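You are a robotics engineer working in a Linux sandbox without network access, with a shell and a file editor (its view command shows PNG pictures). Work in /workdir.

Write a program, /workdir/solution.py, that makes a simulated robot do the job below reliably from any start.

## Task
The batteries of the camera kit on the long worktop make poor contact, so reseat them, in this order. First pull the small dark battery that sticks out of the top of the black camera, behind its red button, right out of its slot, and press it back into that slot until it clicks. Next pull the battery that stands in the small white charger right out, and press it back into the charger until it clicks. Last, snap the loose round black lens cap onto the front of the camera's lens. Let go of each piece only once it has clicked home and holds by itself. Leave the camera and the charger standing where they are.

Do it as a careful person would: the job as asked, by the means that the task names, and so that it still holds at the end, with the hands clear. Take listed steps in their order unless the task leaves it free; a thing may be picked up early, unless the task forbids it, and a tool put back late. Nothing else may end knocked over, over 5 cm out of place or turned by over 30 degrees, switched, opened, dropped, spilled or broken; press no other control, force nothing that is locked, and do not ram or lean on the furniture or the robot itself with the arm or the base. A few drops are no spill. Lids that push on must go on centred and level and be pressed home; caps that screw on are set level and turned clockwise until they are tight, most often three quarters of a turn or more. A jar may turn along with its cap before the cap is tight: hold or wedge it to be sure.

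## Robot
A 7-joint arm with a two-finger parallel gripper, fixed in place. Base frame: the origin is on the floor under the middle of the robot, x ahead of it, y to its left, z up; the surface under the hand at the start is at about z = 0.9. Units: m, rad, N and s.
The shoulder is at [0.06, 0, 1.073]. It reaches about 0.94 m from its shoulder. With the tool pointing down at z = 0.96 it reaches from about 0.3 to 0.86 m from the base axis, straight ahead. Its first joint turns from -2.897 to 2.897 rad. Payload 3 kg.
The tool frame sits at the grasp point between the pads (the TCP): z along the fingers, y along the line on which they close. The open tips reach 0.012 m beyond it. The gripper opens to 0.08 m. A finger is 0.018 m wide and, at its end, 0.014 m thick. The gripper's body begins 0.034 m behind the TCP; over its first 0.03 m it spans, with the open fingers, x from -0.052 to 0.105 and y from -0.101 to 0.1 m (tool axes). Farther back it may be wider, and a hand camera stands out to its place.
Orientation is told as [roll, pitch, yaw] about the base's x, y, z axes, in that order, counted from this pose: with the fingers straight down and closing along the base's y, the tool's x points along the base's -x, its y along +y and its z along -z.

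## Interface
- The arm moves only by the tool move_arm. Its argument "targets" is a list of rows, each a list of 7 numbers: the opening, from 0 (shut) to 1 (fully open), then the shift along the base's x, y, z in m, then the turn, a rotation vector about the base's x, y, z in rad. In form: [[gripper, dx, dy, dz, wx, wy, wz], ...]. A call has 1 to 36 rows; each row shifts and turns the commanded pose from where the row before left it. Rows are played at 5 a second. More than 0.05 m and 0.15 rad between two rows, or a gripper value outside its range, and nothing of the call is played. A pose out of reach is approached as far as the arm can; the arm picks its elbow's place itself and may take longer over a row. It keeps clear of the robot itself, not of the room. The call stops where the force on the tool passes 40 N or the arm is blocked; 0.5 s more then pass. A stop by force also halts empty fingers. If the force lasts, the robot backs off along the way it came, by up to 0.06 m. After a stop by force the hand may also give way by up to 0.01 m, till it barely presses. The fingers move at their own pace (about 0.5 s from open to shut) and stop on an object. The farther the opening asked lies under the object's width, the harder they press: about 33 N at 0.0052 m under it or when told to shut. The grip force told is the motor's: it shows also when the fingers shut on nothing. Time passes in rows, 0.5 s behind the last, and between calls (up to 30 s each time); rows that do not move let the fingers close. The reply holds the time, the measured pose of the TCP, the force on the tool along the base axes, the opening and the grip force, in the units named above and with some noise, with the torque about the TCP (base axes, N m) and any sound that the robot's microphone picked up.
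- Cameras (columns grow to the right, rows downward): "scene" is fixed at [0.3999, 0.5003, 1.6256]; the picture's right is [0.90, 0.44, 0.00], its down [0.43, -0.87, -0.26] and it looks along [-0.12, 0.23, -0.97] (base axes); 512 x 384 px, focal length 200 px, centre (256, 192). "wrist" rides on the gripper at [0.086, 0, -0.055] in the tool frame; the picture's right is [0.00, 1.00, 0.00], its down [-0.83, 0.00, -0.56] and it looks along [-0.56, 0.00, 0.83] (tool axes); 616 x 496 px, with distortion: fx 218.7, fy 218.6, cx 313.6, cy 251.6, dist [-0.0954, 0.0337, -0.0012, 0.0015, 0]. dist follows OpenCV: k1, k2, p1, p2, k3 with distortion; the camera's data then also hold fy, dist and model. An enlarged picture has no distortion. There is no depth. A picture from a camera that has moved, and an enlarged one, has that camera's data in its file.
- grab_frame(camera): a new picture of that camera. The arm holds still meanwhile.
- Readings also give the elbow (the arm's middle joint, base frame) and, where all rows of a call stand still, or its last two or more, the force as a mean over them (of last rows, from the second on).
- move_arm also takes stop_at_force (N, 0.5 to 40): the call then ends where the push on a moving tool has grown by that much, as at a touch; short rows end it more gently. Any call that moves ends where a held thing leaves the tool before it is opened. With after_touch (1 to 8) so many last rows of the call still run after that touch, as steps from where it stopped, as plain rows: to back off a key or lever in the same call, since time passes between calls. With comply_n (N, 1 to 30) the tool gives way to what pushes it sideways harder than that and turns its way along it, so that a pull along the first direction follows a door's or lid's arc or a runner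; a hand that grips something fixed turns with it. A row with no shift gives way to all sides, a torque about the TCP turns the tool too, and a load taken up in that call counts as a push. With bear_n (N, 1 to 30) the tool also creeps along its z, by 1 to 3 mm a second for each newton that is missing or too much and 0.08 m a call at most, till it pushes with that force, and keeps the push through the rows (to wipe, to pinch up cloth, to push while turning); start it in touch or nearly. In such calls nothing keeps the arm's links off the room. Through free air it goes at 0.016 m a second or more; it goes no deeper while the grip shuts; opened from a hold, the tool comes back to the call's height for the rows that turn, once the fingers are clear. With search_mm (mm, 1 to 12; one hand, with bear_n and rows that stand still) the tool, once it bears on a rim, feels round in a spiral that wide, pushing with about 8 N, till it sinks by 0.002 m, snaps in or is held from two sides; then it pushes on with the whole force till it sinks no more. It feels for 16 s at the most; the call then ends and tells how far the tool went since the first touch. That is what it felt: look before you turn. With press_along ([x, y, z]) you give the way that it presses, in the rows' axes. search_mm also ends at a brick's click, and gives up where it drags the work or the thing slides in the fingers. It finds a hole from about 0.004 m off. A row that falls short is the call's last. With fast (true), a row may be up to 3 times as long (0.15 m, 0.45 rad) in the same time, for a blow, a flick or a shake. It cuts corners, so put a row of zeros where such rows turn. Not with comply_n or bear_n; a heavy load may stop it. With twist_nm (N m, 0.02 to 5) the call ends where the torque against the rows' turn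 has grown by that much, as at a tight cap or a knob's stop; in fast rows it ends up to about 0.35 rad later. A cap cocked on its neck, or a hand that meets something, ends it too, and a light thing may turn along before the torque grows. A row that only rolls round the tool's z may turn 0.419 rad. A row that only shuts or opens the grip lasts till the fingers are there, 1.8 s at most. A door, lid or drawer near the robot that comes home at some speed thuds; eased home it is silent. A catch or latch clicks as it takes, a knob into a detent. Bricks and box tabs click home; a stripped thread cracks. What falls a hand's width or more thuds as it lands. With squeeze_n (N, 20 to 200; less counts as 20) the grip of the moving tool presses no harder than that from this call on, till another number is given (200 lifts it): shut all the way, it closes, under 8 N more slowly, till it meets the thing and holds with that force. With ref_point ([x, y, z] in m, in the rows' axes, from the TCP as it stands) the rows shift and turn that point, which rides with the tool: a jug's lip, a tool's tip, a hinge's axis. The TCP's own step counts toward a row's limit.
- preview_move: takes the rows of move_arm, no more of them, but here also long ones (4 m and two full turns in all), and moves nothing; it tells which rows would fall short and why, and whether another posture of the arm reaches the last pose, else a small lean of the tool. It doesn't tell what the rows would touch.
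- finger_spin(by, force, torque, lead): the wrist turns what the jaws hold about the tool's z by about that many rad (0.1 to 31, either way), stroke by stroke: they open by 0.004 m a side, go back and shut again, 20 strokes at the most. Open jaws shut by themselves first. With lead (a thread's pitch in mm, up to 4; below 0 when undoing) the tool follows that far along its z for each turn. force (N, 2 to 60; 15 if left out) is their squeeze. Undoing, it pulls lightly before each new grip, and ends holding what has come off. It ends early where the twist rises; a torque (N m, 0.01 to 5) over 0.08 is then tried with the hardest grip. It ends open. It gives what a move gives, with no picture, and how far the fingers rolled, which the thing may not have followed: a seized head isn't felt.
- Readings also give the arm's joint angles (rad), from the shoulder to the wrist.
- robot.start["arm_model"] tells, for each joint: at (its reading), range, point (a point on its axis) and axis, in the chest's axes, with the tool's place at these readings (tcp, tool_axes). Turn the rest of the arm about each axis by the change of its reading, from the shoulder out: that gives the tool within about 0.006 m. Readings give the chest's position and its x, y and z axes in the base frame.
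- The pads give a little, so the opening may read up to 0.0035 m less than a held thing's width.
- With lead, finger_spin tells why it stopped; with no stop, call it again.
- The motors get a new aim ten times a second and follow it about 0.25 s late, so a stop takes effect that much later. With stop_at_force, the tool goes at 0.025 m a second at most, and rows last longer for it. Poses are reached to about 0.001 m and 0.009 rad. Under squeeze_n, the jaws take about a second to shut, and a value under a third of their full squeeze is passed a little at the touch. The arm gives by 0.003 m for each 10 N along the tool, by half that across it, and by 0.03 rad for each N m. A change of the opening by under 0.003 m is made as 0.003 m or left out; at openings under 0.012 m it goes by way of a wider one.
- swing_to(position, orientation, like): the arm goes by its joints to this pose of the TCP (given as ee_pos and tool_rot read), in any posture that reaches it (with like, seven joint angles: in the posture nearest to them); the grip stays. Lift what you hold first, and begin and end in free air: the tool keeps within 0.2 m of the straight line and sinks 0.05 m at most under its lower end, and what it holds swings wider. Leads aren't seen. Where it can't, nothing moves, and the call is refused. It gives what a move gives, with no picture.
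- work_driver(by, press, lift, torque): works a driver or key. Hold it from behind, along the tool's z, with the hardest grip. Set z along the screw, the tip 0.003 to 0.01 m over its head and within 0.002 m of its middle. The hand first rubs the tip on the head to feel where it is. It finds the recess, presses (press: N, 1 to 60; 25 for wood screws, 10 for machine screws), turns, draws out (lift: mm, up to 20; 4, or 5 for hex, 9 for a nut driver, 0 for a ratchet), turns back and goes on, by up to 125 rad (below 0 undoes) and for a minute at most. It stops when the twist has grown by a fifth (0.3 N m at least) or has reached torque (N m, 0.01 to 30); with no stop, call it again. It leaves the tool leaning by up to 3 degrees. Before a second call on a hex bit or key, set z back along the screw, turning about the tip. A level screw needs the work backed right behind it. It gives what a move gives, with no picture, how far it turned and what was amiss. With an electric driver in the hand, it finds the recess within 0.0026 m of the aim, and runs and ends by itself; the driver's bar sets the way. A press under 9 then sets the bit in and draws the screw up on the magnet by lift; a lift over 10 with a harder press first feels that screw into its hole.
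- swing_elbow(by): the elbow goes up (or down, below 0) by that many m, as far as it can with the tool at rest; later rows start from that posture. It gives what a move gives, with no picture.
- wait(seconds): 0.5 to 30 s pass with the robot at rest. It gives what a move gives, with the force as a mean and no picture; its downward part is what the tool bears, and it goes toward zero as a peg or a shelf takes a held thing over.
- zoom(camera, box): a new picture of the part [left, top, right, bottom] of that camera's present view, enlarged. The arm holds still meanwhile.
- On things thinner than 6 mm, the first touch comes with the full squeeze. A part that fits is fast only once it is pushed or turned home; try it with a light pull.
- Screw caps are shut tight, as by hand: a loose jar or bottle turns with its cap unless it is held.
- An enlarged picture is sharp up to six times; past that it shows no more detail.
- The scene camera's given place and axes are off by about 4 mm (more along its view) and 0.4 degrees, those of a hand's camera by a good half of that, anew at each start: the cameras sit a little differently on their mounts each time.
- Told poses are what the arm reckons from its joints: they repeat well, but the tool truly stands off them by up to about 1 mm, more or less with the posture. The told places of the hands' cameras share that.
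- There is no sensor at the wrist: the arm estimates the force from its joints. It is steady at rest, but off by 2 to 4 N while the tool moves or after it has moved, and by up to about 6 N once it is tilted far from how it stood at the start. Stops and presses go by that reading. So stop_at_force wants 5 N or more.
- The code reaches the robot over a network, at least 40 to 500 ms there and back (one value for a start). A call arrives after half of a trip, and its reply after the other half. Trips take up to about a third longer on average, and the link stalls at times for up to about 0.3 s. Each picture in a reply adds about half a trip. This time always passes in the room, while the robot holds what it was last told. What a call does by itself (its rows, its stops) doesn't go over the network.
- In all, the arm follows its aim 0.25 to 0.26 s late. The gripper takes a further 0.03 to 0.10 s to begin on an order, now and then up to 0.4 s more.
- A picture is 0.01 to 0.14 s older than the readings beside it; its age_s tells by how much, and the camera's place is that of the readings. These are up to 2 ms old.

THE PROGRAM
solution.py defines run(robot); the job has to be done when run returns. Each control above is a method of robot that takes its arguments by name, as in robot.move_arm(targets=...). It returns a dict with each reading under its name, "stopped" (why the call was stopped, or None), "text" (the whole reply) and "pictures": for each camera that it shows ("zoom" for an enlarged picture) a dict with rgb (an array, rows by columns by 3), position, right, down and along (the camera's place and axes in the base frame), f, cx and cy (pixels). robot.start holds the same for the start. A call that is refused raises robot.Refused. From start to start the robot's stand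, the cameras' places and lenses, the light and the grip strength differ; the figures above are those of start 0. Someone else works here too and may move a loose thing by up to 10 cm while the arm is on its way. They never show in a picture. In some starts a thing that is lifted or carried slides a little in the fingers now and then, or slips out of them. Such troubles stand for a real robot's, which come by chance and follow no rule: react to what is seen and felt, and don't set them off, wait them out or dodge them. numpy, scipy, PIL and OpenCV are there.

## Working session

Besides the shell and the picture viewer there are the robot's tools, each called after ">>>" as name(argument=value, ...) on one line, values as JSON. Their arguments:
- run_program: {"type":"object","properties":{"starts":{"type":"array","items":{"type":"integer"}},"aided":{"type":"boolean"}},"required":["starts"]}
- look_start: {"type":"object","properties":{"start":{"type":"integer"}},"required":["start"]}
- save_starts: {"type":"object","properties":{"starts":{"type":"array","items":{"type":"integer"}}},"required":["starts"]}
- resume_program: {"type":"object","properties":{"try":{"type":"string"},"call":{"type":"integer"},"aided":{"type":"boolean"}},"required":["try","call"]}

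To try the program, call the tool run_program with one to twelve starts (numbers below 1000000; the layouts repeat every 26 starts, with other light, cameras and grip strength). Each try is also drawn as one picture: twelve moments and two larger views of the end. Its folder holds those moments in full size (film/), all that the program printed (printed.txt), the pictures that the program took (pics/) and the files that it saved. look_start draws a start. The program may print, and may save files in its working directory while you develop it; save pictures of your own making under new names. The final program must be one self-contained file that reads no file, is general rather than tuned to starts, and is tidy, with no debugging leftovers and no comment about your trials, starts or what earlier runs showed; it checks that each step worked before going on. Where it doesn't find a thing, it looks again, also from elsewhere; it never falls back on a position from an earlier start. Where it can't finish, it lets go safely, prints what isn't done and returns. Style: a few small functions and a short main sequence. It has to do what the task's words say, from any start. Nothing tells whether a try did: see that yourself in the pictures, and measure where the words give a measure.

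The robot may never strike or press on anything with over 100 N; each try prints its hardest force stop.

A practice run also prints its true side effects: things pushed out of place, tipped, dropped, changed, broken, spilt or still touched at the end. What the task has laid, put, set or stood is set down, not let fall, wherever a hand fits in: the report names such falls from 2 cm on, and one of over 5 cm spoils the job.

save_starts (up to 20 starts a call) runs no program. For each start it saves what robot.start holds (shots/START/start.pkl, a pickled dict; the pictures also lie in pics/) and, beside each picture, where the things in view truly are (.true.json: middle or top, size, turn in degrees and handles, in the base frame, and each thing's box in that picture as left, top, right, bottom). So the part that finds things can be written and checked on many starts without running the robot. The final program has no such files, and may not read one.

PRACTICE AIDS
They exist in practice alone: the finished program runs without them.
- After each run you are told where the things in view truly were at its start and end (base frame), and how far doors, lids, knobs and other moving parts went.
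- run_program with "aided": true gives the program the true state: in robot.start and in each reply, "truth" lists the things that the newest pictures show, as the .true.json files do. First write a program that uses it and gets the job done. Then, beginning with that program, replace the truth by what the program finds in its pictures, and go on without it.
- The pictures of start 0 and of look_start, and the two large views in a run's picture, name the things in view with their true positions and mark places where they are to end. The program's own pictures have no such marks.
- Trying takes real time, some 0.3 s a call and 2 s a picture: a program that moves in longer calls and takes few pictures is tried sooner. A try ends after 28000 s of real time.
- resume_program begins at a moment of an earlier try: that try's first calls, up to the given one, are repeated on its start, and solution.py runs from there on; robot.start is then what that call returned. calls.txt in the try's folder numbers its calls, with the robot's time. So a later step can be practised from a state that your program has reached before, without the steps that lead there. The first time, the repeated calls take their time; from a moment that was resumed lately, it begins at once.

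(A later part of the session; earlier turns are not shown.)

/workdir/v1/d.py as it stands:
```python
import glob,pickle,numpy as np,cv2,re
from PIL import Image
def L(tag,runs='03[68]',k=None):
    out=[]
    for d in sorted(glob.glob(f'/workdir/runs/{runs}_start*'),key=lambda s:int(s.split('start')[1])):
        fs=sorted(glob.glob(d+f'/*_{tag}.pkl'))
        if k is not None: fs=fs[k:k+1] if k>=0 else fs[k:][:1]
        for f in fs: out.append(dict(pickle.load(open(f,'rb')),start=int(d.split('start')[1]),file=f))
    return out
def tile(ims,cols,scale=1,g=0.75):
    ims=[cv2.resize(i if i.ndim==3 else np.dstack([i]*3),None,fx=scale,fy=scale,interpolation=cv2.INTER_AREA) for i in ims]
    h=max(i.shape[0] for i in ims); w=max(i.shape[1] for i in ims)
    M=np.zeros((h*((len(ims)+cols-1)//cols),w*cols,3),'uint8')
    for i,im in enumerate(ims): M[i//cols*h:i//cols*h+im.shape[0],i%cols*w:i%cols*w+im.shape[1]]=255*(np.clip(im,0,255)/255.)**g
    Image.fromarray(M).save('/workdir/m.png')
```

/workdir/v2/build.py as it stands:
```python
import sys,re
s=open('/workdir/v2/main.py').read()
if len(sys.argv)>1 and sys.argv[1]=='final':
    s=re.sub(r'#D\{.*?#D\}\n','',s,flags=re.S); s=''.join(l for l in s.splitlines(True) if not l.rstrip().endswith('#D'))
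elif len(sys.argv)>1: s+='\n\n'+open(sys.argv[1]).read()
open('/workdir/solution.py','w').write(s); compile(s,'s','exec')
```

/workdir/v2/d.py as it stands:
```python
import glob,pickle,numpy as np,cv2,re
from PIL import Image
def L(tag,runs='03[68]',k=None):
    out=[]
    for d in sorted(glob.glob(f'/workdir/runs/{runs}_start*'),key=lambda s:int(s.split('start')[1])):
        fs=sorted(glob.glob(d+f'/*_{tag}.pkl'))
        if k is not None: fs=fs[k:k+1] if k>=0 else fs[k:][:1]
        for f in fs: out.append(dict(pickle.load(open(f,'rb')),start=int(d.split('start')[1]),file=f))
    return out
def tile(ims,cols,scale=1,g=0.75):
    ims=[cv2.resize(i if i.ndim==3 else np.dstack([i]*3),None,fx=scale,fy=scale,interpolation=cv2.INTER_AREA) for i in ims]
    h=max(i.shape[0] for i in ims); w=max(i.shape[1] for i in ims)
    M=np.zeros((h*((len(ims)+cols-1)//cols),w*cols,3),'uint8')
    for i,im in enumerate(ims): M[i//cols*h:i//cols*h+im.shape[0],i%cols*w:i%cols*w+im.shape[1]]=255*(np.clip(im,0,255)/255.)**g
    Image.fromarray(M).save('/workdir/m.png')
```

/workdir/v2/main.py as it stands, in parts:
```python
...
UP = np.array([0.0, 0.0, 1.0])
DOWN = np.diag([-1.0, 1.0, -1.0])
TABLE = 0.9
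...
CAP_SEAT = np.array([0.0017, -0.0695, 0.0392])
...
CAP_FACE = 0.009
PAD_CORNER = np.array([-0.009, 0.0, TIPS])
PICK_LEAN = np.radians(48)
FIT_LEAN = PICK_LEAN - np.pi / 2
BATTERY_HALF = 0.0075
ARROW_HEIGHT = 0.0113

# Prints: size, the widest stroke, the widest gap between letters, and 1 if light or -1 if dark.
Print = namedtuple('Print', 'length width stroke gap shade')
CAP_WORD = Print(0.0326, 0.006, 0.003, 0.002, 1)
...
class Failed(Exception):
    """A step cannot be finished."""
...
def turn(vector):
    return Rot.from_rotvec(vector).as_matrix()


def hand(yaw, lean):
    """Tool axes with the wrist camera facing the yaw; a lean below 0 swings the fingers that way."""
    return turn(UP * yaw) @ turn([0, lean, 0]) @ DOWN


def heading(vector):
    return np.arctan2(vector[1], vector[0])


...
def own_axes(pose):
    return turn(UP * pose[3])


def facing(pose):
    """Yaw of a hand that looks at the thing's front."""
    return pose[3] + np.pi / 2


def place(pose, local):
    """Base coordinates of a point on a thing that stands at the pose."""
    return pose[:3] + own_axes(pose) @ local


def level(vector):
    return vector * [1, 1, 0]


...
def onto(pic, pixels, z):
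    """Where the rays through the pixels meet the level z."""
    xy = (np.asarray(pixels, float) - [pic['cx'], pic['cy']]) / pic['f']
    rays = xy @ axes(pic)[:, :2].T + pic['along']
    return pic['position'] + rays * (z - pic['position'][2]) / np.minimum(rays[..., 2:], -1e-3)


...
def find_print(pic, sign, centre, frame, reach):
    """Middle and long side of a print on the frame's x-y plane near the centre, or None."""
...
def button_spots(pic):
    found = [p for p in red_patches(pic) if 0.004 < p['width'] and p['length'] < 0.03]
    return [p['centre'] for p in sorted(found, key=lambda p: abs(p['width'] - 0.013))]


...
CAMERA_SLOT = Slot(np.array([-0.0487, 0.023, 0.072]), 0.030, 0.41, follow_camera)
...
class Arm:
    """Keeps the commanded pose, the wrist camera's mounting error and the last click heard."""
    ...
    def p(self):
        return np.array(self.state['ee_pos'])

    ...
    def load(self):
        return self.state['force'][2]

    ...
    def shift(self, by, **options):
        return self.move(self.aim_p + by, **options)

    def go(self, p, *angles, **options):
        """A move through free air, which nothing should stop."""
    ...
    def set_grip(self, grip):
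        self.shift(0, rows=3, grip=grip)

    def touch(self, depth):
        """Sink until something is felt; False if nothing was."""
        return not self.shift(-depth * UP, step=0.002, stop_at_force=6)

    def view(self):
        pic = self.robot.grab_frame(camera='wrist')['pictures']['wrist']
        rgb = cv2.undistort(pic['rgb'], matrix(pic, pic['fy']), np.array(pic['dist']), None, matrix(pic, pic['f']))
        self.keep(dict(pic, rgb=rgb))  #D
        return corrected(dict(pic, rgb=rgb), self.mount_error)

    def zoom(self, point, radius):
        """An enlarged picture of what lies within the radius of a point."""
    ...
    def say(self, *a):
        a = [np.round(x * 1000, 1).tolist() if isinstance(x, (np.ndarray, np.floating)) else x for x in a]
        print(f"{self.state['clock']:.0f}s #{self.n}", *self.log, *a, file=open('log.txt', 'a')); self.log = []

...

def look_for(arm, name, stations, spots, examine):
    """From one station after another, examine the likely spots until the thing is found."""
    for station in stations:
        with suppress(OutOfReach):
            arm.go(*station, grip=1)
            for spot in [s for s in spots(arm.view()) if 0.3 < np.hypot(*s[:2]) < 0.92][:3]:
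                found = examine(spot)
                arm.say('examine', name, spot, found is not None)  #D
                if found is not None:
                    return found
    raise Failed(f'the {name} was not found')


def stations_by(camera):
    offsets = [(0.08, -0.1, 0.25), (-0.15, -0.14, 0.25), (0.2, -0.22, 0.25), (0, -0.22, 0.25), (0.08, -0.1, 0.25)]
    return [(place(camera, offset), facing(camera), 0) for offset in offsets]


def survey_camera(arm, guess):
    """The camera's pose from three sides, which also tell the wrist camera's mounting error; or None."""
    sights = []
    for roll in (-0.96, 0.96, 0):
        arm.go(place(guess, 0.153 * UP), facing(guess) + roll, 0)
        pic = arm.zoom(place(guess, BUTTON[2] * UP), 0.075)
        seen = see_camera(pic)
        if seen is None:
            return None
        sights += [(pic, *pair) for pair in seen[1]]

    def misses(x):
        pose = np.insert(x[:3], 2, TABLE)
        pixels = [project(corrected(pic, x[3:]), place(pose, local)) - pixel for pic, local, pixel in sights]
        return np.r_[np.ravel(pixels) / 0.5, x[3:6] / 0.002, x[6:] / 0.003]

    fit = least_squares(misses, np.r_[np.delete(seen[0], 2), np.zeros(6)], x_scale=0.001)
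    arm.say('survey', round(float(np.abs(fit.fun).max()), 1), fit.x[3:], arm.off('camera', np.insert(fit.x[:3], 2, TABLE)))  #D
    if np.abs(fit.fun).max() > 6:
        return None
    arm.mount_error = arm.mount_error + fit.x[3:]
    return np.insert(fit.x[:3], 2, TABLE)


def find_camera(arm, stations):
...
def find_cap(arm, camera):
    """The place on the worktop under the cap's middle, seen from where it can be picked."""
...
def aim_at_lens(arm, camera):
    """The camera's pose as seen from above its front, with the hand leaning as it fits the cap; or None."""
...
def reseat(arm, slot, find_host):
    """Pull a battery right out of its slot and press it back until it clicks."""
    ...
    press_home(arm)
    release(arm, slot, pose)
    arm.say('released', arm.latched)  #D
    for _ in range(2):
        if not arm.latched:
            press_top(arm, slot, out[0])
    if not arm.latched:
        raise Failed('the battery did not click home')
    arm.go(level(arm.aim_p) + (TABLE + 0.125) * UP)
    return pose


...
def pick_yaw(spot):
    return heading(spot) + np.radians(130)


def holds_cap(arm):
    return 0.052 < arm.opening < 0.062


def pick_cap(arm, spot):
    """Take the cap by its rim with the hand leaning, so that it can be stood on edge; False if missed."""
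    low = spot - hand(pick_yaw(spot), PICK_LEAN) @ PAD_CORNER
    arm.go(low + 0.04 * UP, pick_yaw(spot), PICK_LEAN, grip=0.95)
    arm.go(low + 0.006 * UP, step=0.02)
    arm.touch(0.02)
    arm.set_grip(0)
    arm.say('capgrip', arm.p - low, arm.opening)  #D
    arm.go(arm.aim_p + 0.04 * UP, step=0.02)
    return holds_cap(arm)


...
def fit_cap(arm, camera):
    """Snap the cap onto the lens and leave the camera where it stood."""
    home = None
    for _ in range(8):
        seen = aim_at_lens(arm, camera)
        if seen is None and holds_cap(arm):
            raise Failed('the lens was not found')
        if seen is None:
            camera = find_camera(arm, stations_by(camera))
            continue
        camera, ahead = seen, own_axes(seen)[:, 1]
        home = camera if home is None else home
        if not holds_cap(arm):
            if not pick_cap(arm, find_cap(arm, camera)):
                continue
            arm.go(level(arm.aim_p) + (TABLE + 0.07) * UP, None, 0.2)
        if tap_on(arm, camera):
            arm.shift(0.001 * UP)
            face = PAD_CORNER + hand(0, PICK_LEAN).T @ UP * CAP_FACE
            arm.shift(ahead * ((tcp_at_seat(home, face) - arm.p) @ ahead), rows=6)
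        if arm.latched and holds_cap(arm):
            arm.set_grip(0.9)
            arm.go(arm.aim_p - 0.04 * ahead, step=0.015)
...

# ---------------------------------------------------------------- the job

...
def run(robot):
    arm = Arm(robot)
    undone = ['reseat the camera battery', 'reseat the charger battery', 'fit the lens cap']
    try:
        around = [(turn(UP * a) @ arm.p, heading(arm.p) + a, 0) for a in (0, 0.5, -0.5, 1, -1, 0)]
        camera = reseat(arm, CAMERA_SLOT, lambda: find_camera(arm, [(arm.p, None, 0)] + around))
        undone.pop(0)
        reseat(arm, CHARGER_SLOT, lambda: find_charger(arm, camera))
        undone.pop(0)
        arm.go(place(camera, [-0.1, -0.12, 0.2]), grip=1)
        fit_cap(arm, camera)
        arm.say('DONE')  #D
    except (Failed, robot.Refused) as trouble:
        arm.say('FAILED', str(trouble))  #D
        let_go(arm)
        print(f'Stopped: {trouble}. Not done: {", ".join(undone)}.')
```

```bash
cd /workdir/v2 && cat > /tmp/a.py <<'E'
import sys; sys.path.insert(0,'/workdir/v2')
from d import *
import main as M
ps=[p for p in L('look_for','052') if p['start'] in (32,33)]
print(M.onto(ps[8],[[384/.75,157/.75],[264/.75,276/.75]],0.9))
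print(M.onto(ps[4],[[455/.75,75/.75],[455/.75,190/.75],[405/.75,268/.75]],0.9))
st=pickle.load(open('/workdir/shots/33/start.pkl','rb')); m=st['arm_model']
def fk(q):
    pts=[np.array(p,float) for p in m['point']]+[np.array(m['tcp'])]; ax=[np.array(a) for a in m['axis']]; R=np.array(m['tool_axes']).T
    for i in range(7):
        T=M.turn(ax[i]/np.linalg.norm(ax[i])*(q[i]-m['at'][i]))
        for j in range(i+1,8): pts[j]=pts[i]+T@(pts[j]-pts[i])
        for j in range(i+1,7): ax[j]=T@ax[j]
        R=T@R
    return np.array(pts)+st['chest position'],R
for q in ([2.6,-0.5,0.4,1.9,0.2,1.5,1.0],[2.6,-0.3,0.4,1.0,0,1.5,0],[2.6,-0.3,0.4,0.6,0,1.5,0],[0.6,-0.3,0,0.6,0,1.5,0],[0.8,-0.3,0,2.0,0,1.45,0]):
    P,R=fk(q); print(q,P[[3,4,7]].round(3).tolist(),M.Rot.from_matrix(R@M.DOWN).as_euler('xyz').round(3))
E
python /tmp/a.py
```

```text
[[-0.59256629  0.30166501  0.9       ]
 [-0.59166666  1.00154122  0.9       ]]
[[-0.36009059  0.35287882  0.9       ]
 [-0.52253775  0.62028118  0.9       ]
 [-0.5700016   0.99874002  0.9       ]]
[2.6, -0.5, 0.4, 1.9, 0.2, 1.5, 1.0] [[0.116, -0.071, 1.387], [-0.251, -0.027, 1.518], [-0.379, -0.009, 1.334]] [ 0.179 -0.102  1.972]
[2.6, -0.3, 0.4, 1.0, 0, 1.5, 0] [[0.061, -0.038, 1.397], [-0.135, -0.047, 1.738], [-0.349, -0.006, 1.682]] [-0.189 -0.911  3.134]
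[2.6, -0.3, 0.4, 0.6, 0, 1.5, 0] [[0.061, -0.038, 1.397], [0.011, -0.076, 1.785], [-0.209, -0.045, 1.818]] [-0.436 -1.295 -2.878]
[0.6, -0.3, 0, 0.6, 0, 1.5, 0] [[0.048, -0.008, 1.399], [0.076, 0.011, 1.79], [0.259, 0.136, 1.829]] [-0.    -1.342  0.6  ]
[0.8, -0.3, 0, 2.0, 0, 1.45, 0] [[0.05, -0.01, 1.399], [0.322, 0.27, 1.432], [0.382, 0.332, 1.224]] [0.    0.008 0.8  ]
```

```bash
cd /workdir/v2 && cat > t5.py <<'E'
def fk(st,q):
    m=st['arm_model']
    pts=[np.array(p,float) for p in m['point']]+[np.array(m['tcp'])]; ax=[np.array(a) for a in m['axis']]; R=np.array(m['tool_axes']).T
    for i in range(7):
        T=turn(ax[i]/np.linalg.norm(ax[i])*(q[i]-m['at'][i]))
        for j in range(i+1,8): pts[j]=pts[i]+T@(pts[j]-pts[i])
        for j in range(i+1,7): ax[j]=T@ax[j]
        R=T@R
    return pts[-1]+st['chest position'],R
def run(robot):
    st=robot.start
    def swing(q):
        p,R=fk(st,q)
        try:
            r=robot.swing_to(position=p.tolist(),orientation=Rot.from_matrix(R@DOWN).as_euler('xyz').tolist(),like=q)
            print(q,p.round(2),'ok',r['clock'],r['joint angles'],r['stopped']); return True
        except robot.Refused as e: print(q,p.round(2),'refused',e)
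    for q in ([0.8,-0.3,0,0.6,0,1.5,0],[2.0,-0.3,0.4,0.6,0,1.3,1],[2.6,-0.3,0.4,0.6,0,1.2,1],[2.6,-0.5,0.4,1.0,0,1.2,1],[2.4,-0.7,0.6,1.9,0.3,1.5,1.6]):
        if swing(q): break
    for q in ([2.6,-0.3,0.4,0.6,0,1.2,1],[0.6,-0.3,0,0.6,0,1.2,0],[0.6,-0.4,0,2.0,0,1.5,0]):
        swing(q)
E
python build.py t5.py
```

```text
(no output)
```

>>> run_program(starts=[33])

```text
start 33: the program ran to its end; ended at 12 s after 5 calls; force stops 0; side effects: none; picture: runs/060_start33/film.png
truly, at the start (base frame, m): camera middle [0.31, 0.676, 0.948], turned 0.0 degrees; battery charger middle [0.1, 0.726, 0.921], turned 0.0 degrees; lens focus ring middle [0.312, 0.632, 0.937], turned to 0.0 degrees (shut 0.0, open 90.0)
truly, at the end (base frame, m): camera middle [0.31, 0.676, 0.948], turned 0.0 degrees; battery charger middle [0.1, 0.726, 0.921], turned 0.0 degrees; lens focus ring middle [0.312, 0.632, 0.937], turned to 0.0 degrees (shut 0.0, open 90.0); lens cap middle [0.5, 0.5, 0.905], turned 0.0 degrees
truly, parts that move: lens focus ring turns from 0 (shut) to 90 (open) degrees: 0 at the start, 0 to 0 on the way, 0 at the end
[0.8, -0.3, 0, 0.6, 0, 1.5, 0] [0.23 0.17 1.83] refused it found no way there; nothing moved
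[2.0, -0.3, 0.4, 0.6, 0, 1.3, 1] [-0.18  0.1   1.86] ok 3.1 [1.918, -0.309, 0.407, 0.597, 0.082, 1.306, 0.979] None
[2.6, -0.3, 0.4, 0.6, 0, 1.2, 1] [-0.19 -0.06  1.88] ok 5.1 [2.534, -0.298, 0.415, 0.583, 0.051, 1.211, 0.988] None
[0.6, -0.3, 0, 0.6, 0, 1.2, 0] [0.24 0.12 1.89] ok 9.2 [0.702, -0.323, -0.019, 0.641, -0.093, 1.18, 0.023] None
[0.6, -0.4, 0, 2.0, 0, 1.5, 0] [0.42 0.25 1.26] ok 12.4 [0.576, -0.403, 0.019, 2.004, 0.009, 1.496, -0.005] None
```

```bash
cd /workdir/v2 && cp main.py main_052.py && cat >> /tmp/a.py <<'E'
for q in ([2.0,-0.3,0.4,0.6,0,1.3,1],[0.6,-0.3,0,0.6,0,1.3,0],[0.6,-0.4,0,2.0,0,1.5,0]):
    P,R=fk(q); print(q,P[7].round(2).tolist(),M.Rot.from_matrix(R@M.DOWN).as_euler('xyz').round(2))
E
python /tmp/a.py | tail -3; grep -n "" ../runs/052_start28/log.txt | cut -c1-200; grep -n "" ../runs/052_start35/log.txt | tail -22| cut -c1-200
```

```text
[2.0, -0.3, 0.4, 0.6, 0, 1.3, 1] [-0.18, 0.1, 1.86] [ 1.5  -0.69  0.85]
[0.6, -0.3, 0, 0.6, 0, 1.3, 0] [0.25, 0.13, 1.87] [-0.   -1.54  0.6 ]
[0.6, -0.4, 0, 2.0, 0, 1.5, 0] [0.42, 0.25, 1.26] [ 0.   -0.04  0.6 ]
1:16s #6 survey 1.4 [0.6, 0.1, -1.2, -4.1, -0.8, -0.8] 
2:16s #6 examine camera [259.4, 715.4, 975.3] True
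3:17s #7 hover [-0.3, -0.6, 0.0] 
4:24s #7 seat [-0.4, -0.3, 0.5] F 2.2
5:29s #8 [lever:pop] lever -0.05 False
6:30s #9 lifted [0.0, 0.6, 0.0] False 0.0294
7:32s #9 out [0.2, 0.0, 50.8] 0.0294
8:39s #9 enter [0.1, 0.1, 0.9] 0.0294
9:44s #9 [press_home:snap] press 10.0 F 15.0 True
10:48s #9 [release:pop] released False
11:53s #9 [press_top:snap] top True
12:59s #11 examine charger [98.2, 778.1, 918.0] True
13:62s #12 hover [-0.3, -0.2, 0.0] 
14:70s #12 seat [-0.1, 0.2, 0.6] F 2.2
15:75s #13 [lever:pop] lever -0.05 False
16:76s #14 lifted [-0.4, 0.1, 0.0] False 0.0294
17:78s #14 out [-1.2, -0.4, 51.2] 0.0294
18:84s #14 enter [0.0, 0.6, 1.1] 0.0294
19:89s #14 [press_home:snap] press 10.0 F 14.8 True
20:93s #14 released True
21:98s #15 lens 3 0.1 
22:104s #17 examine lens cap [499.8, 550.5, 906.3] True
23:112s #17 capgrip [-0.3, 0.4, 0.2] 0.0576
24:121s #18 inhand [0.6, 0.5, -0.8]
25:121s #18 stroke [-0.2, 54.3, -0.1]
26:122s #18 tap False [-0.0, 11.6, 0.1] [-0.9, -3.4, -0.1]
27:125s #19 lens 3 -0.3 
28:129s #20 inhand [-0.2, 0.0, -0.4]
29:129s #20 stroke [-0.7, 54.6, 0.4]
30:130s #20 tap False [0.3, 12.2, 0.3] [-1.6, 0.2, -0.3]
31:134s #21 lens 3 0.0 
32:138s #22 inhand [-0.1, 0.8, -0.7]
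33:138s #22 stroke [-0.6, 54.6, 0.3]
34:139s #22 [tap_on:snap] tap True [0.2, 11.7, -0.7] [-0.4, -1.5, -2.1]
35:144s #23 on [0.6, 0.0, -0.7] True
36:146s #23 DONE
11:53s #9 [press_home:snap] press 10.0 F 15.1 True
12:58s #9 released True
13:63s #11 examine charger [725.0, -143.1, 918.0] True
14:65s #12 hover [-0.0, 0.0, 0.0] 
15:74s #12 seat [-0.5, -0.1, 0.7] F 0.7
16:79s #13 [lever:pop] lever -0.05 False
17:80s #14 lifted [-0.2, 0.0, 0.0] False 0.0295
18:82s #14 out [0.1, 0.1, 51.9] 0.0295
19:89s #14 enter [0.0, -0.3, 0.9] 0.0295
20:94s #14 [press_home:snap] press 10.0 F 15.7 True
21:98s #14 released True
22:103s #15 lens 3 0.1 
23:110s #17 examine lens cap [502.5, -550.0, 906.3] True
24:116s #17 capgrip [-1.1, 0.3, 0.3] 0.0572
25:128s #18 [tap_on:stopped in row 3: the held thing left the tool; the commanded pose is ] lens 3 -0.1 
26:135s #20 examine lens cap [515.4, -487.0, 906.3] True
27:141s #20 capgrip [-0.5, -0.2, 0.5] 0.0572
28:151s #21 inhand [1.8, -0.8, -0.5]
29:151s #21 stroke [0.2, 54.4, -1.1]
30:153s #21 [tap_on:snap] tap True [-1.1, 11.6, -0.4] [-2.8, 3.9, 1.2]
31:158s #22 on [1.0, 0.0, -0.3] True
32:160s #22 DONE
```

```bash
cd /workdir/v2 && python - <<'E'
s=open('main.py').read()
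s=s.replace('''# Prints: size,''','''# Position, orientation and joint angles that lead the arm upright past the robot's mast and down before it.
PAST_MAST = [([-0.18, 0.10, 1.86], [1.5, -0.69, 0.85], [2.0, -0.3, 0.4, 0.6, 0, 1.3, 1]),
             ([0.25, 0.13, 1.87], [0, -1.54, 0.6], [0.6, -0.3, 0, 0.6, 0, 1.3, 0]),
             ([0.42, 0.25, 1.26], [0, 0, 0.6], [0.6, -0.4, 0, 2.0, 0, 1.5, 0])]

# Prints: size,''')
s=s.replace('''def look_for(arm''','''def clear_mast(arm):
    """Bring the arm to the front if it stands behind the robot's mast."""
    forward = turn(UP * -0.7 * np.sign(arm.p[1])) @ arm.p - arm.p
    arm.say('preview', arm.robot.preview_move(targets=[[1, *forward.tolist(), 0, 0, 0]])['text'][:150])  #D
    if "robot's body" in arm.robot.preview_move(targets=[[1, *forward.tolist(), 0, 0, 0]])['text']:
        for position, orientation, joints in PAST_MAST:
            with suppress(arm.robot.Refused):
                arm.state = arm.robot.swing_to(position=position, orientation=orientation, like=joints)
            arm.say('swing', arm.state['joint angles'])  #D
        arm.aim_p, arm.aim_R = arm.p, arm.R


def look_for(arm''')
s=s.replace("arm.go(*station, grip=1)","arm.go(*station)")
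s=s.replace('''def stations_by(camera):''','''def stations_around(arm):
    """Places to look out over the room from, the nearest first."""
    bearings = sorted(np.linspace(-1.5, 1.5, 7), key=lambda a: abs(a - heading(arm.p)))
    return [(turn(UP * a) @ [radius, 0, height], a, -0.3)
            for count in (3, 7) for radius, height in ((0.46, 1.25), (0.52, 1.2)) for a in bearings[:count]]


def stations_by(camera):''')
s=s.replace('''        around = [(turn(UP * a) @ arm.p, heading(arm.p) + a, 0) for a in (0, 0.5, -0.5, 1, -1, 0)]
        camera = reseat(arm, CAMERA_SLOT, lambda: find_camera(arm, [(arm.p, None, 0)] + around))
''','''        clear_mast(arm)
        camera = reseat(arm, CAMERA_SLOT, lambda: find_camera(arm, stations_around(arm)))
''')
s=s.replace("    arm.go(level(arm.aim_p) + (TABLE + 0.125) * UP)\n    return pose","    arm.go(level(arm.aim_p) + (TABLE + 0.125) * UP, grip=1)\n    return pose")
s=s.replace("arm.go(place(camera, [-0.1, -0.12, 0.2]), grip=1)","arm.go(place(camera, [-0.1, -0.12, 0.2]))")
s=s.replace('''        if seen is None and holds_cap(arm):
            raise Failed('the lens was not found')
        if seen is None:
            camera = find_camera(arm, stations_by(camera))
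''','''        if seen is None:
            camera, home = find_camera(arm, stations_by(camera)), None
''')
s=s.replace('''        if not holds_cap(arm):
            if not pick_cap''','''        if not holds_cap(arm):
            arm.grip = 1
            if not pick_cap''')
open('main.py','w').write(s)
E
cat > t5.py <<'E'
def run(robot):
    arm = Arm(robot)
    clear_mast(arm)
    for st in stations_around(arm)[:3]:
        arm.go(*st)
        pic=arm.view()
        arm.say('spots',arm.p,[ (s*1000).round().tolist() for s in button_spots(pic)], arm.state['joint angles'])
E
python build.py t5.py
```

```text
(no output)
```

>>> run_program(starts=[1007,1013,1024,20,32,1053])

```text
start 1007: the program ran to its end; ended at 17 s after 12 calls; force stops 0; side effects: none; picture: runs/061_start1007/film.png
truly, at the start (base frame, m): camera middle [0.31, 0.726, 0.948], turned 0.0 degrees; battery charger middle [0.1, 0.776, 0.921], turned 0.0 degrees; lens focus ring middle [0.312, 0.682, 0.937], turned to 0.0 degrees (shut 0.0, open 90.0)
truly, at the end (base frame, m): camera middle [0.31, 0.726, 0.948], turned 0.0 degrees; battery charger middle [0.1, 0.776, 0.921], turned 0.0 degrees; lens focus ring middle [0.312, 0.682, 0.937], turned to 0.0 degrees (shut 0.0, open 90.0)
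truly, parts that move: lens focus ring turns from 0 (shut) to 90 (open) degrees: 0 at the start, 0 to 0 on the way, 0 at the end; shutter button slides from 0 (shut) to 2 (open) mm: -0 at the start, -0 to -0 on the way, -0 at the end; camera power button slides from 0 (shut) to 2 (open) mm: -0 at the start, -0 to -0 on the way, -0 at the end

start 1013: the program ran to its end; ended at 21 s after 12 calls; force stops 0; side effects: none; picture: runs/061_start1013/film.png
truly, at the start (base frame, m): camera middle [0.31, 0.676, 0.948], turned 0.0 degrees; battery charger middle [0.1, 0.726, 0.921], turned 0.0 degrees; lens focus ring middle [0.312, 0.632, 0.937], turned to 0.0 degrees (shut 0.0, open 90.0)
truly, at the end (base frame, m): camera middle [0.31, 0.676, 0.948], turned 0.0 degrees; battery charger middle [0.1, 0.726, 0.921], turned 0.0 degrees; lens focus ring middle [0.312, 0.632, 0.937], turned to 0.0 degrees (shut 0.0, open 90.0)
truly, parts that move: lens focus ring turns from 0 (shut) to 90 (open) degrees: 0 at the start, 0 to 0 on the way, 0 at the end; shutter button slides from 0 (shut) to 2 (open) mm: -0 at the start, -0 to -0 on the way, -0 at the end; camera power button slides from 0 (shut) to 2 (open) mm: -0 at the start, -0 to -0 on the way, -0 at the end; mode dial turns from 0 (shut) to 200 (open) degrees: 0 at the start, 0 to 0 on the way, 0 at the end

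start 1024: the program ran to its end; ended at 16 s after 12 calls; force stops 0; side effects: none; picture: runs/061_start1024/film.png
truly, at the start (base frame, m): camera middle [0.31, 0.726, 0.948], turned 0.0 degrees; battery charger middle [0.1, 0.776, 0.921], turned 0.0 degrees; lens focus ring middle [0.312, 0.682, 0.937], turned to 0.0 degrees (shut 0.0, open 90.0)
truly, at the end (base frame, m): camera middle [0.31, 0.726, 0.948], turned 0.0 degrees; battery charger middle [0.1, 0.776, 0.921], turned 0.0 degrees
truly, parts that move: lens focus ring turns from 0 (shut) to 90 (open) degrees: 0 at the start, 0 to 0 on the way, 0 at the end; shutter button slides from 0 (shut) to 2 (open) mm: -0 at the start, -0 to -0 on the way, -0 at the end; camera power button slides from 0 (shut) to 2 (open) mm: -0 at the start, -0 to -0 on the way, -0 at the end

start 20: the program ran to its end; ended at 10 s after 9 calls; force stops 0; side effects: none; picture: runs/061_start20/film.png
truly, at the start (base frame, m): camera middle [0.31, 0.676, 0.948], turned 0.0 degrees; battery charger middle [0.1, 0.726, 0.921], turned 0.0 degrees; lens focus ring middle [0.312, 0.632, 0.937], turned to 0.0 degrees (shut 0.0, open 90.0); tea towel middle [-0.202, 0.74, 0.903], its own corners [[-0.316, 0.573, 0.901], [-0.311, 0.575, 0.903], [-0.312, 0.582, 0.904], [-0.312, 0.586, 0.906]], 27% lying open; spare battery middle [0.1, 0.732, 0.947], turned 0.0 degrees
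truly, at the end (base frame, m): camera middle [0.31, 0.676, 0.948], turned 0.0 degrees; battery charger middle [0.1, 0.726, 0.921], turned 0.0 degrees; lens focus ring middle [0.312, 0.632, 0.937], turned to 0.0 degrees (shut 0.0, open 90.0)
truly, parts that move: lens focus ring turns from 0 (shut) to 90 (open) degrees: 0 at the start, 0 to 0 on the way, 0 at the end; mode dial turns from 0 (shut) to 200 (open) degrees: 0 at the start, 0 to 0 on the way, 0 at the end

start 32: the program ran to its end; ended at 12 s after 9 calls; force stops 0; side effects: none; picture: runs/061_start32/film.png
truly, at the start (base frame, m): camera middle [0.31, 0.726, 0.948], turned 0.0 degrees; battery charger middle [0.1, 0.776, 0.921], turned 0.0 degrees; lens focus ring middle [0.312, 0.682, 0.937], turned to 0.0 degrees (shut 0.0, open 90.0)
truly, at the end (base frame, m): camera middle [0.31, 0.726, 0.948], turned 0.0 degrees; battery charger middle [0.1, 0.776, 0.921], turned 0.0 degrees; lens focus ring middle [0.312, 0.682, 0.937], turned to 0.0 degrees (shut 0.0, open 90.0)
truly, parts that move: lens focus ring turns from 0 (shut) to 90 (open) degrees: 0 at the start, 0 to 0 on the way, 0 at the end

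start 1053: the program ran to its end; ended at 8 s after 9 calls; force stops 0; side effects: none; picture: runs/061_start1053/film.png
truly, at the start (base frame, m): camera middle [0.676, -0.36, 0.948], turned -90.0 degrees; battery charger middle [0.726, -0.15, 0.921], turned -90.0 degrees; lens focus ring middle [0.632, -0.362, 0.937], turned to 0.0 degrees (shut 0.0, open 90.0)
truly, at the end (base frame, m): camera middle [0.676, -0.36, 0.948], turned -90.0 degrees; battery charger middle [0.726, -0.15, 0.921], turned -90.0 degrees; lens focus ring middle [0.632, -0.362, 0.937], turned to 0.0 degrees (shut 0.0, open 90.0); camera battery middle [0.699, -0.311, 0.962], turned -90.0 degrees; mode dial middle [0.687, -0.404, 0.978], turned to 0.0 degrees (shut 0.0, open 200.0)
truly, parts that move: lens focus ring turns from 0 (shut) to 90 (open) degrees: 0 at the start, 0 to 0 on the way, 0 at the end; mode dial turns from 0 (shut) to 200 (open) degrees: 0 at the start, 0 to 0 on the way, 0 at the end
```

```bash
cd /workdir/v2 && tail -n 20 ../runs/061_*/log.txt | cut -c1-230; cat > /tmp/a.py <<'E'
import sys; sys.path.insert(0,'/workdir/v2')
from d import *
ps=L('run','061')
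tile([p['rgb'] for p in ps[:12]],4,0.7,g=1)
E
python /tmp/a.py
```

```text
==> ../runs/061_start1007/log.txt <==
0s #0 preview would fall short: row 1 (row 1: the arm would meet the robot's body; short by 0.211 m and 0.0 rad; another posture of the arm reaches the last pose)
3s #0 swing [2.018, -0.316, 0.384, 0.62, -0.002, 1.307, 0.998]
6s #0 swing [0.672, -0.33, -0.01, 0.654, -0.066, 1.279, 0.016]
9s #0 swing [0.578, -0.37, 0.024, 1.974, 0.007, 1.532, -0.002]
11s #1 spots [403.7, 220.7, 1249.4] [] [0.543, -0.649, 0.028, 2.311, -0.003, 1.189, 0.072]
13s #2 spots [249.3, 387.2, 1249.7] [[259.0, 724.0, 975.0]] [0.799, -0.602, 0.248, 2.258, 0.145, 1.175, -0.007]
16s #3 spots [460.7, -1.6, 1249.0] [[1198.0, 822.0, 975.0]] [0.278, -0.693, -0.202, 2.325, -0.164, 1.208, 0.14]

==> ../runs/061_start1013/log.txt <==
0s #0 preview would fall short: row 1 (row 1: the arm would meet the robot's body; short by 0.221 m and 0.0 rad; another posture of the arm reaches the last pose)
5s #0 swing [2.037, -0.326, 0.37, 0.641, -0.002, 1.292, 0.993]
8s #0 swing [0.613, -0.342, -0.002, 0.681, -0.014, 1.264, 0.003]
11s #0 swing [0.555, -0.37, 0.04, 1.974, 0.016, 1.534, -0.007]
13s #1 spots [403.7, 221.3, 1249.1] [[263.0, 666.0, 975.0]] [0.552, -0.653, 0.023, 2.314, -0.01, 1.182, 0.073]
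16s #2 spots [249.6, 387.9, 1249.9] [[260.0, 671.0, 975.0], [877.0, 743.0, 975.0]] [0.806, -0.602, 0.244, 2.26, 0.138, 1.169, -0.005]
20s #3 spots [460.6, -0.8, 1249.8] [[1005.0, 822.0, 975.0]] [0.284, -0.695, -0.204, 2.327, -0.173, 1.208, 0.14]

==> ../runs/061_start1024/log.txt <==
0s #0 preview would fall short: row 1 (row 1: the arm would meet the robot's body; short by 0.223 m and 0.0 rad; another posture of the arm reaches the last pose)
3s #0 swing [1.997, -0.325, 0.38, 0.625, 0.026, 1.302, 0.99]
6s #0 swing [0.613, -0.335, -0.003, 0.663, -0.009, 1.274, 0.0]
9s #0 swing [0.553, -0.365, 0.044, 1.969, 0.016, 1.539, -0.003]
10s #1 spots [403.9, 220.4, 1250.2] [] [0.548, -0.653, 0.023, 2.313, -0.007, 1.183, 0.066]
12s #2 spots [248.0, 387.3, 1250.0] [[259.0, 721.0, 975.0]] [0.803, -0.604, 0.251, 2.26, 0.136, 1.173, -0.005]
16s #3 spots [459.7, -1.2, 1250.8] [] [0.279, -0.698, -0.201, 2.327, -0.171, 1.21, 0.136]

==> ../runs/061_start1053/log.txt <==
0s #0 preview every row is in reach
3s #1 spots [248.5, -387.0, 1249.7] [[666.0, -309.0, 975.0]] [-1.396, -0.595, 0.197, 2.258, 0.188, 1.182, -0.264]
5s #2 spots [33.1, -458.6, 1250.2] [] [-1.663, -0.494, 0.012, 2.196, 0.059, 1.141, -0.173]
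8s #3 spots [404.0, -220.0, 1249.9] [[668.0, -308.0, 975.0], [778.0, -1204.0, 975.0]] [-1.124, -0.719, 0.384, 2.299, 0.353, 1.246, -0.354]

==> ../runs/061_start20/log.txt <==
0s #0 preview every row is in reach
4s #1 spots [32.4, 458.9, 1250.8] [[258.0, 675.0, 975.0]] [1.812, -0.496, -0.131, 2.189, -0.126, 1.152, 0.216]
7s #2 spots [248.5, 386.3, 1250.1] [[259.0, 669.0, 975.0]] [1.566, -0.623, -0.321, 2.255, -0.283, 1.204, 0.337]
9s #3 spots [403.8, 219.4, 1250.4] [[263.0, 663.0, 975.0]] [1.265, -0.763, -0.473, 2.292, -0.443, 1.281, 0.429]

==> ../runs/061_start32/log.txt <==
0s #0 preview every row is in reach
4s #1 spots [403.4, 220.3, 1250.0] [] [0.553, -0.656, 0.019, 2.316, -0.009, 1.18, 0.07]
7s #2 spots [459.6, -0.6, 1250.3] [[1011.0, 877.0, 975.0]] [0.278, -0.698, -0.201, 2.328, -0.168, 1.206, 0.14]
11s #3 spots [249.0, 387.4, 1249.6] [[260.0, 722.0, 975.0]] [0.799, -0.606, 0.251, 2.262, 0.141, 1.169, -0.002]
```

View /workdir/m.png

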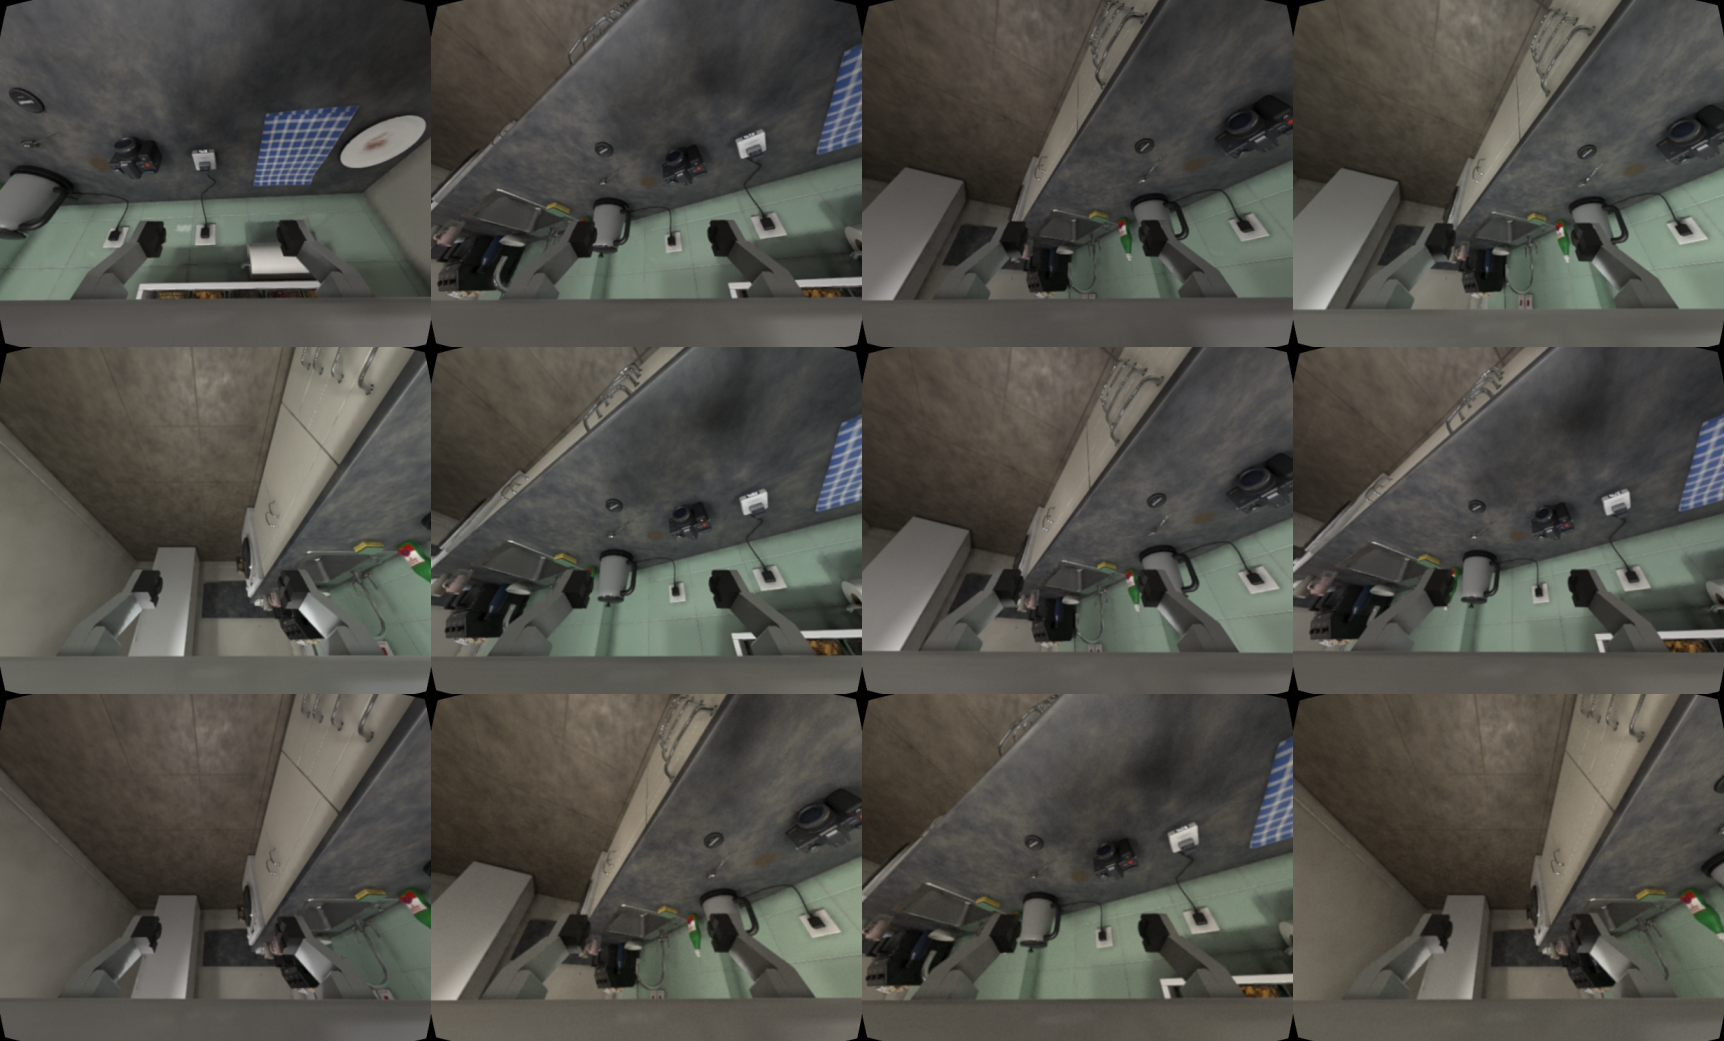

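```bash
cd /workdir/v2 && python - <<'E'
s=open('main.py').read()
s=s.replace('''FIT_LEAN = PICK_LEAN - np.pi / 2
''','''FIT_LEAN = PICK_LEAN - np.pi / 2
HELD_FACE = PAD_CORNER + CAP_FACE * np.array([np.sin(PICK_LEAN), 0, -np.cos(PICK_LEAN)])
''')
s=s.replace('''    arm.say('preview', arm.robot.preview_move(targets=[[1, *forward.tolist(), 0, 0, 0]])['text'][:150])  #D\n''','')
a=s.index('def pick_cap('); b=s.index('# ---------------------------------------------------------------- the job')
s=s[:a]+'''def pick_cap(arm, camera):
    """Take the cap by its rim with the hand leaning, so that it can be stood on edge; False if missed."""
    arm.grip = 1
    spot = find_cap(arm, camera)
    low = spot - hand(pick_yaw(spot), PICK_LEAN) @ PAD_CORNER
    arm.go(low + 0.04 * UP, pick_yaw(spot), PICK_LEAN, grip=0.95)
    arm.go(low + 0.006 * UP, step=0.02)
    arm.touch(0.02)
    arm.set_grip(0)
    arm.say('capgrip', arm.p - low, arm.opening)  #D
    arm.go(arm.aim_p + 0.04 * UP, step=0.02)
    arm.go(level(arm.aim_p) + (TABLE + 0.07) * UP, None, 0.2)
    return holds_cap(arm)


def cap_in_hand(arm):
    """The middle of the held cap's face in the tool frame, or None."""
    expected, frame = arm.p + arm.R @ HELD_FACE, arm.R @ hand(0, PICK_LEAN).T
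    pic = arm.zoom(expected, 0.045)
    word = find_print(pic, CAP_WORD._replace(length=0.032), expected, frame, 0.012)
    if word is None:
        arm.say('inhand None')  #D
        return None
    face = pic['position'] + (word[0] - pic['position']) * CAP_WORD.length / np.linalg.norm(word[1])
    arm.say('inhand', frame.T @ (face - expected))  #D
    return arm.R.T @ (face - arm.p) * [1, 0, 1]


def tcp_at_seat(camera, face=HELD_FACE):
    return place(camera, CAP_SEAT) - hand(facing(camera), FIT_LEAN) @ face


def tap_on(arm, camera):
    """Bring the cap before the lens and snap it on with a short quick push, which the camera's mass stands."""
    arm.latched = False
    for offset in ([0, -0.095, 0.03], [0, -0.08, 0], [0, -0.055, 0]):
        if holds_cap(arm):
            arm.go(tcp_at_seat(camera) + own_axes(camera) @ offset, facing(camera), FIT_LEAN, step=0.025)
    face = cap_in_hand(arm) if holds_cap(arm) else None
    if face is not None:
        stroke = tcp_at_seat(camera, face) - (0.75 * arm.p + 0.25 * arm.aim_p)
        arm.say('stroke', own_axes(camera).T @ stroke)  #D
        arm.shift(stroke * (1 + 0.012 / np.linalg.norm(stroke)), yaw=facing(camera), lean=FIT_LEAN, rows=1, fast=True)
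        arm.say('tap', arm.latched, own_axes(camera).T @ (arm.p - tcp_at_seat(camera, face)), arm.state['force'])  #D


def draw_back(arm, camera, home):
    """Draw the camera by its cap to where it stood before the push; returns its pose."""
    ahead = own_axes(camera)[:, 1]
    arm.shift(0.001 * UP)
    arm.shift(ahead * ((tcp_at_seat(home) - arm.p) @ ahead), rows=6)
    return camera + np.append(ahead * ((home - camera)[:3] @ ahead), 0)


def cap_stays_on(arm, camera):
    """Let go of the cap and see whether it sits on the lens."""
    seat, frame = place(camera, CAP_SEAT), own_axes(camera)
    arm.set_grip(0.9)
    arm.go(arm.aim_p - 0.04 * frame[:, 1], step=0.015)
    word = find_print(arm.zoom(seat, 0.05), CAP_WORD, seat, frame @ turn([np.pi / 2, 0, 0]), 0.012)
    arm.say('on', None if word is None else own_axes(camera).T @ (word[0] - seat), arm.latched)  #D
    arm.go(arm.aim_p + 0.15 * UP)
    return arm.latched and word is not None


def fit_cap(arm, camera):
    """Snap the cap onto the lens and leave the camera where it stood."""
    home = None
    for _ in range(10):
        seen = aim_at_lens(arm, camera)
        if seen is None:
            camera = find_camera(arm, stations_by(camera))
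            continue
        camera, home = seen, seen if home is None else home
        if not (holds_cap(arm) or pick_cap(arm, camera)):
            continue
        tap_on(arm, camera)
        drawn = draw_back(arm, camera, home) if arm.latched else camera
        if not arm.latched:
            arm.go(arm.aim_p - 0.03 * own_axes(camera)[:, 1], step=0.015)
        elif cap_stays_on(arm, drawn):
            return
    raise Failed('the cap did not snap on')


'''+s[b:]
open('main.py','w').write(s)
E
python build.py
```

```text
(no output)
```

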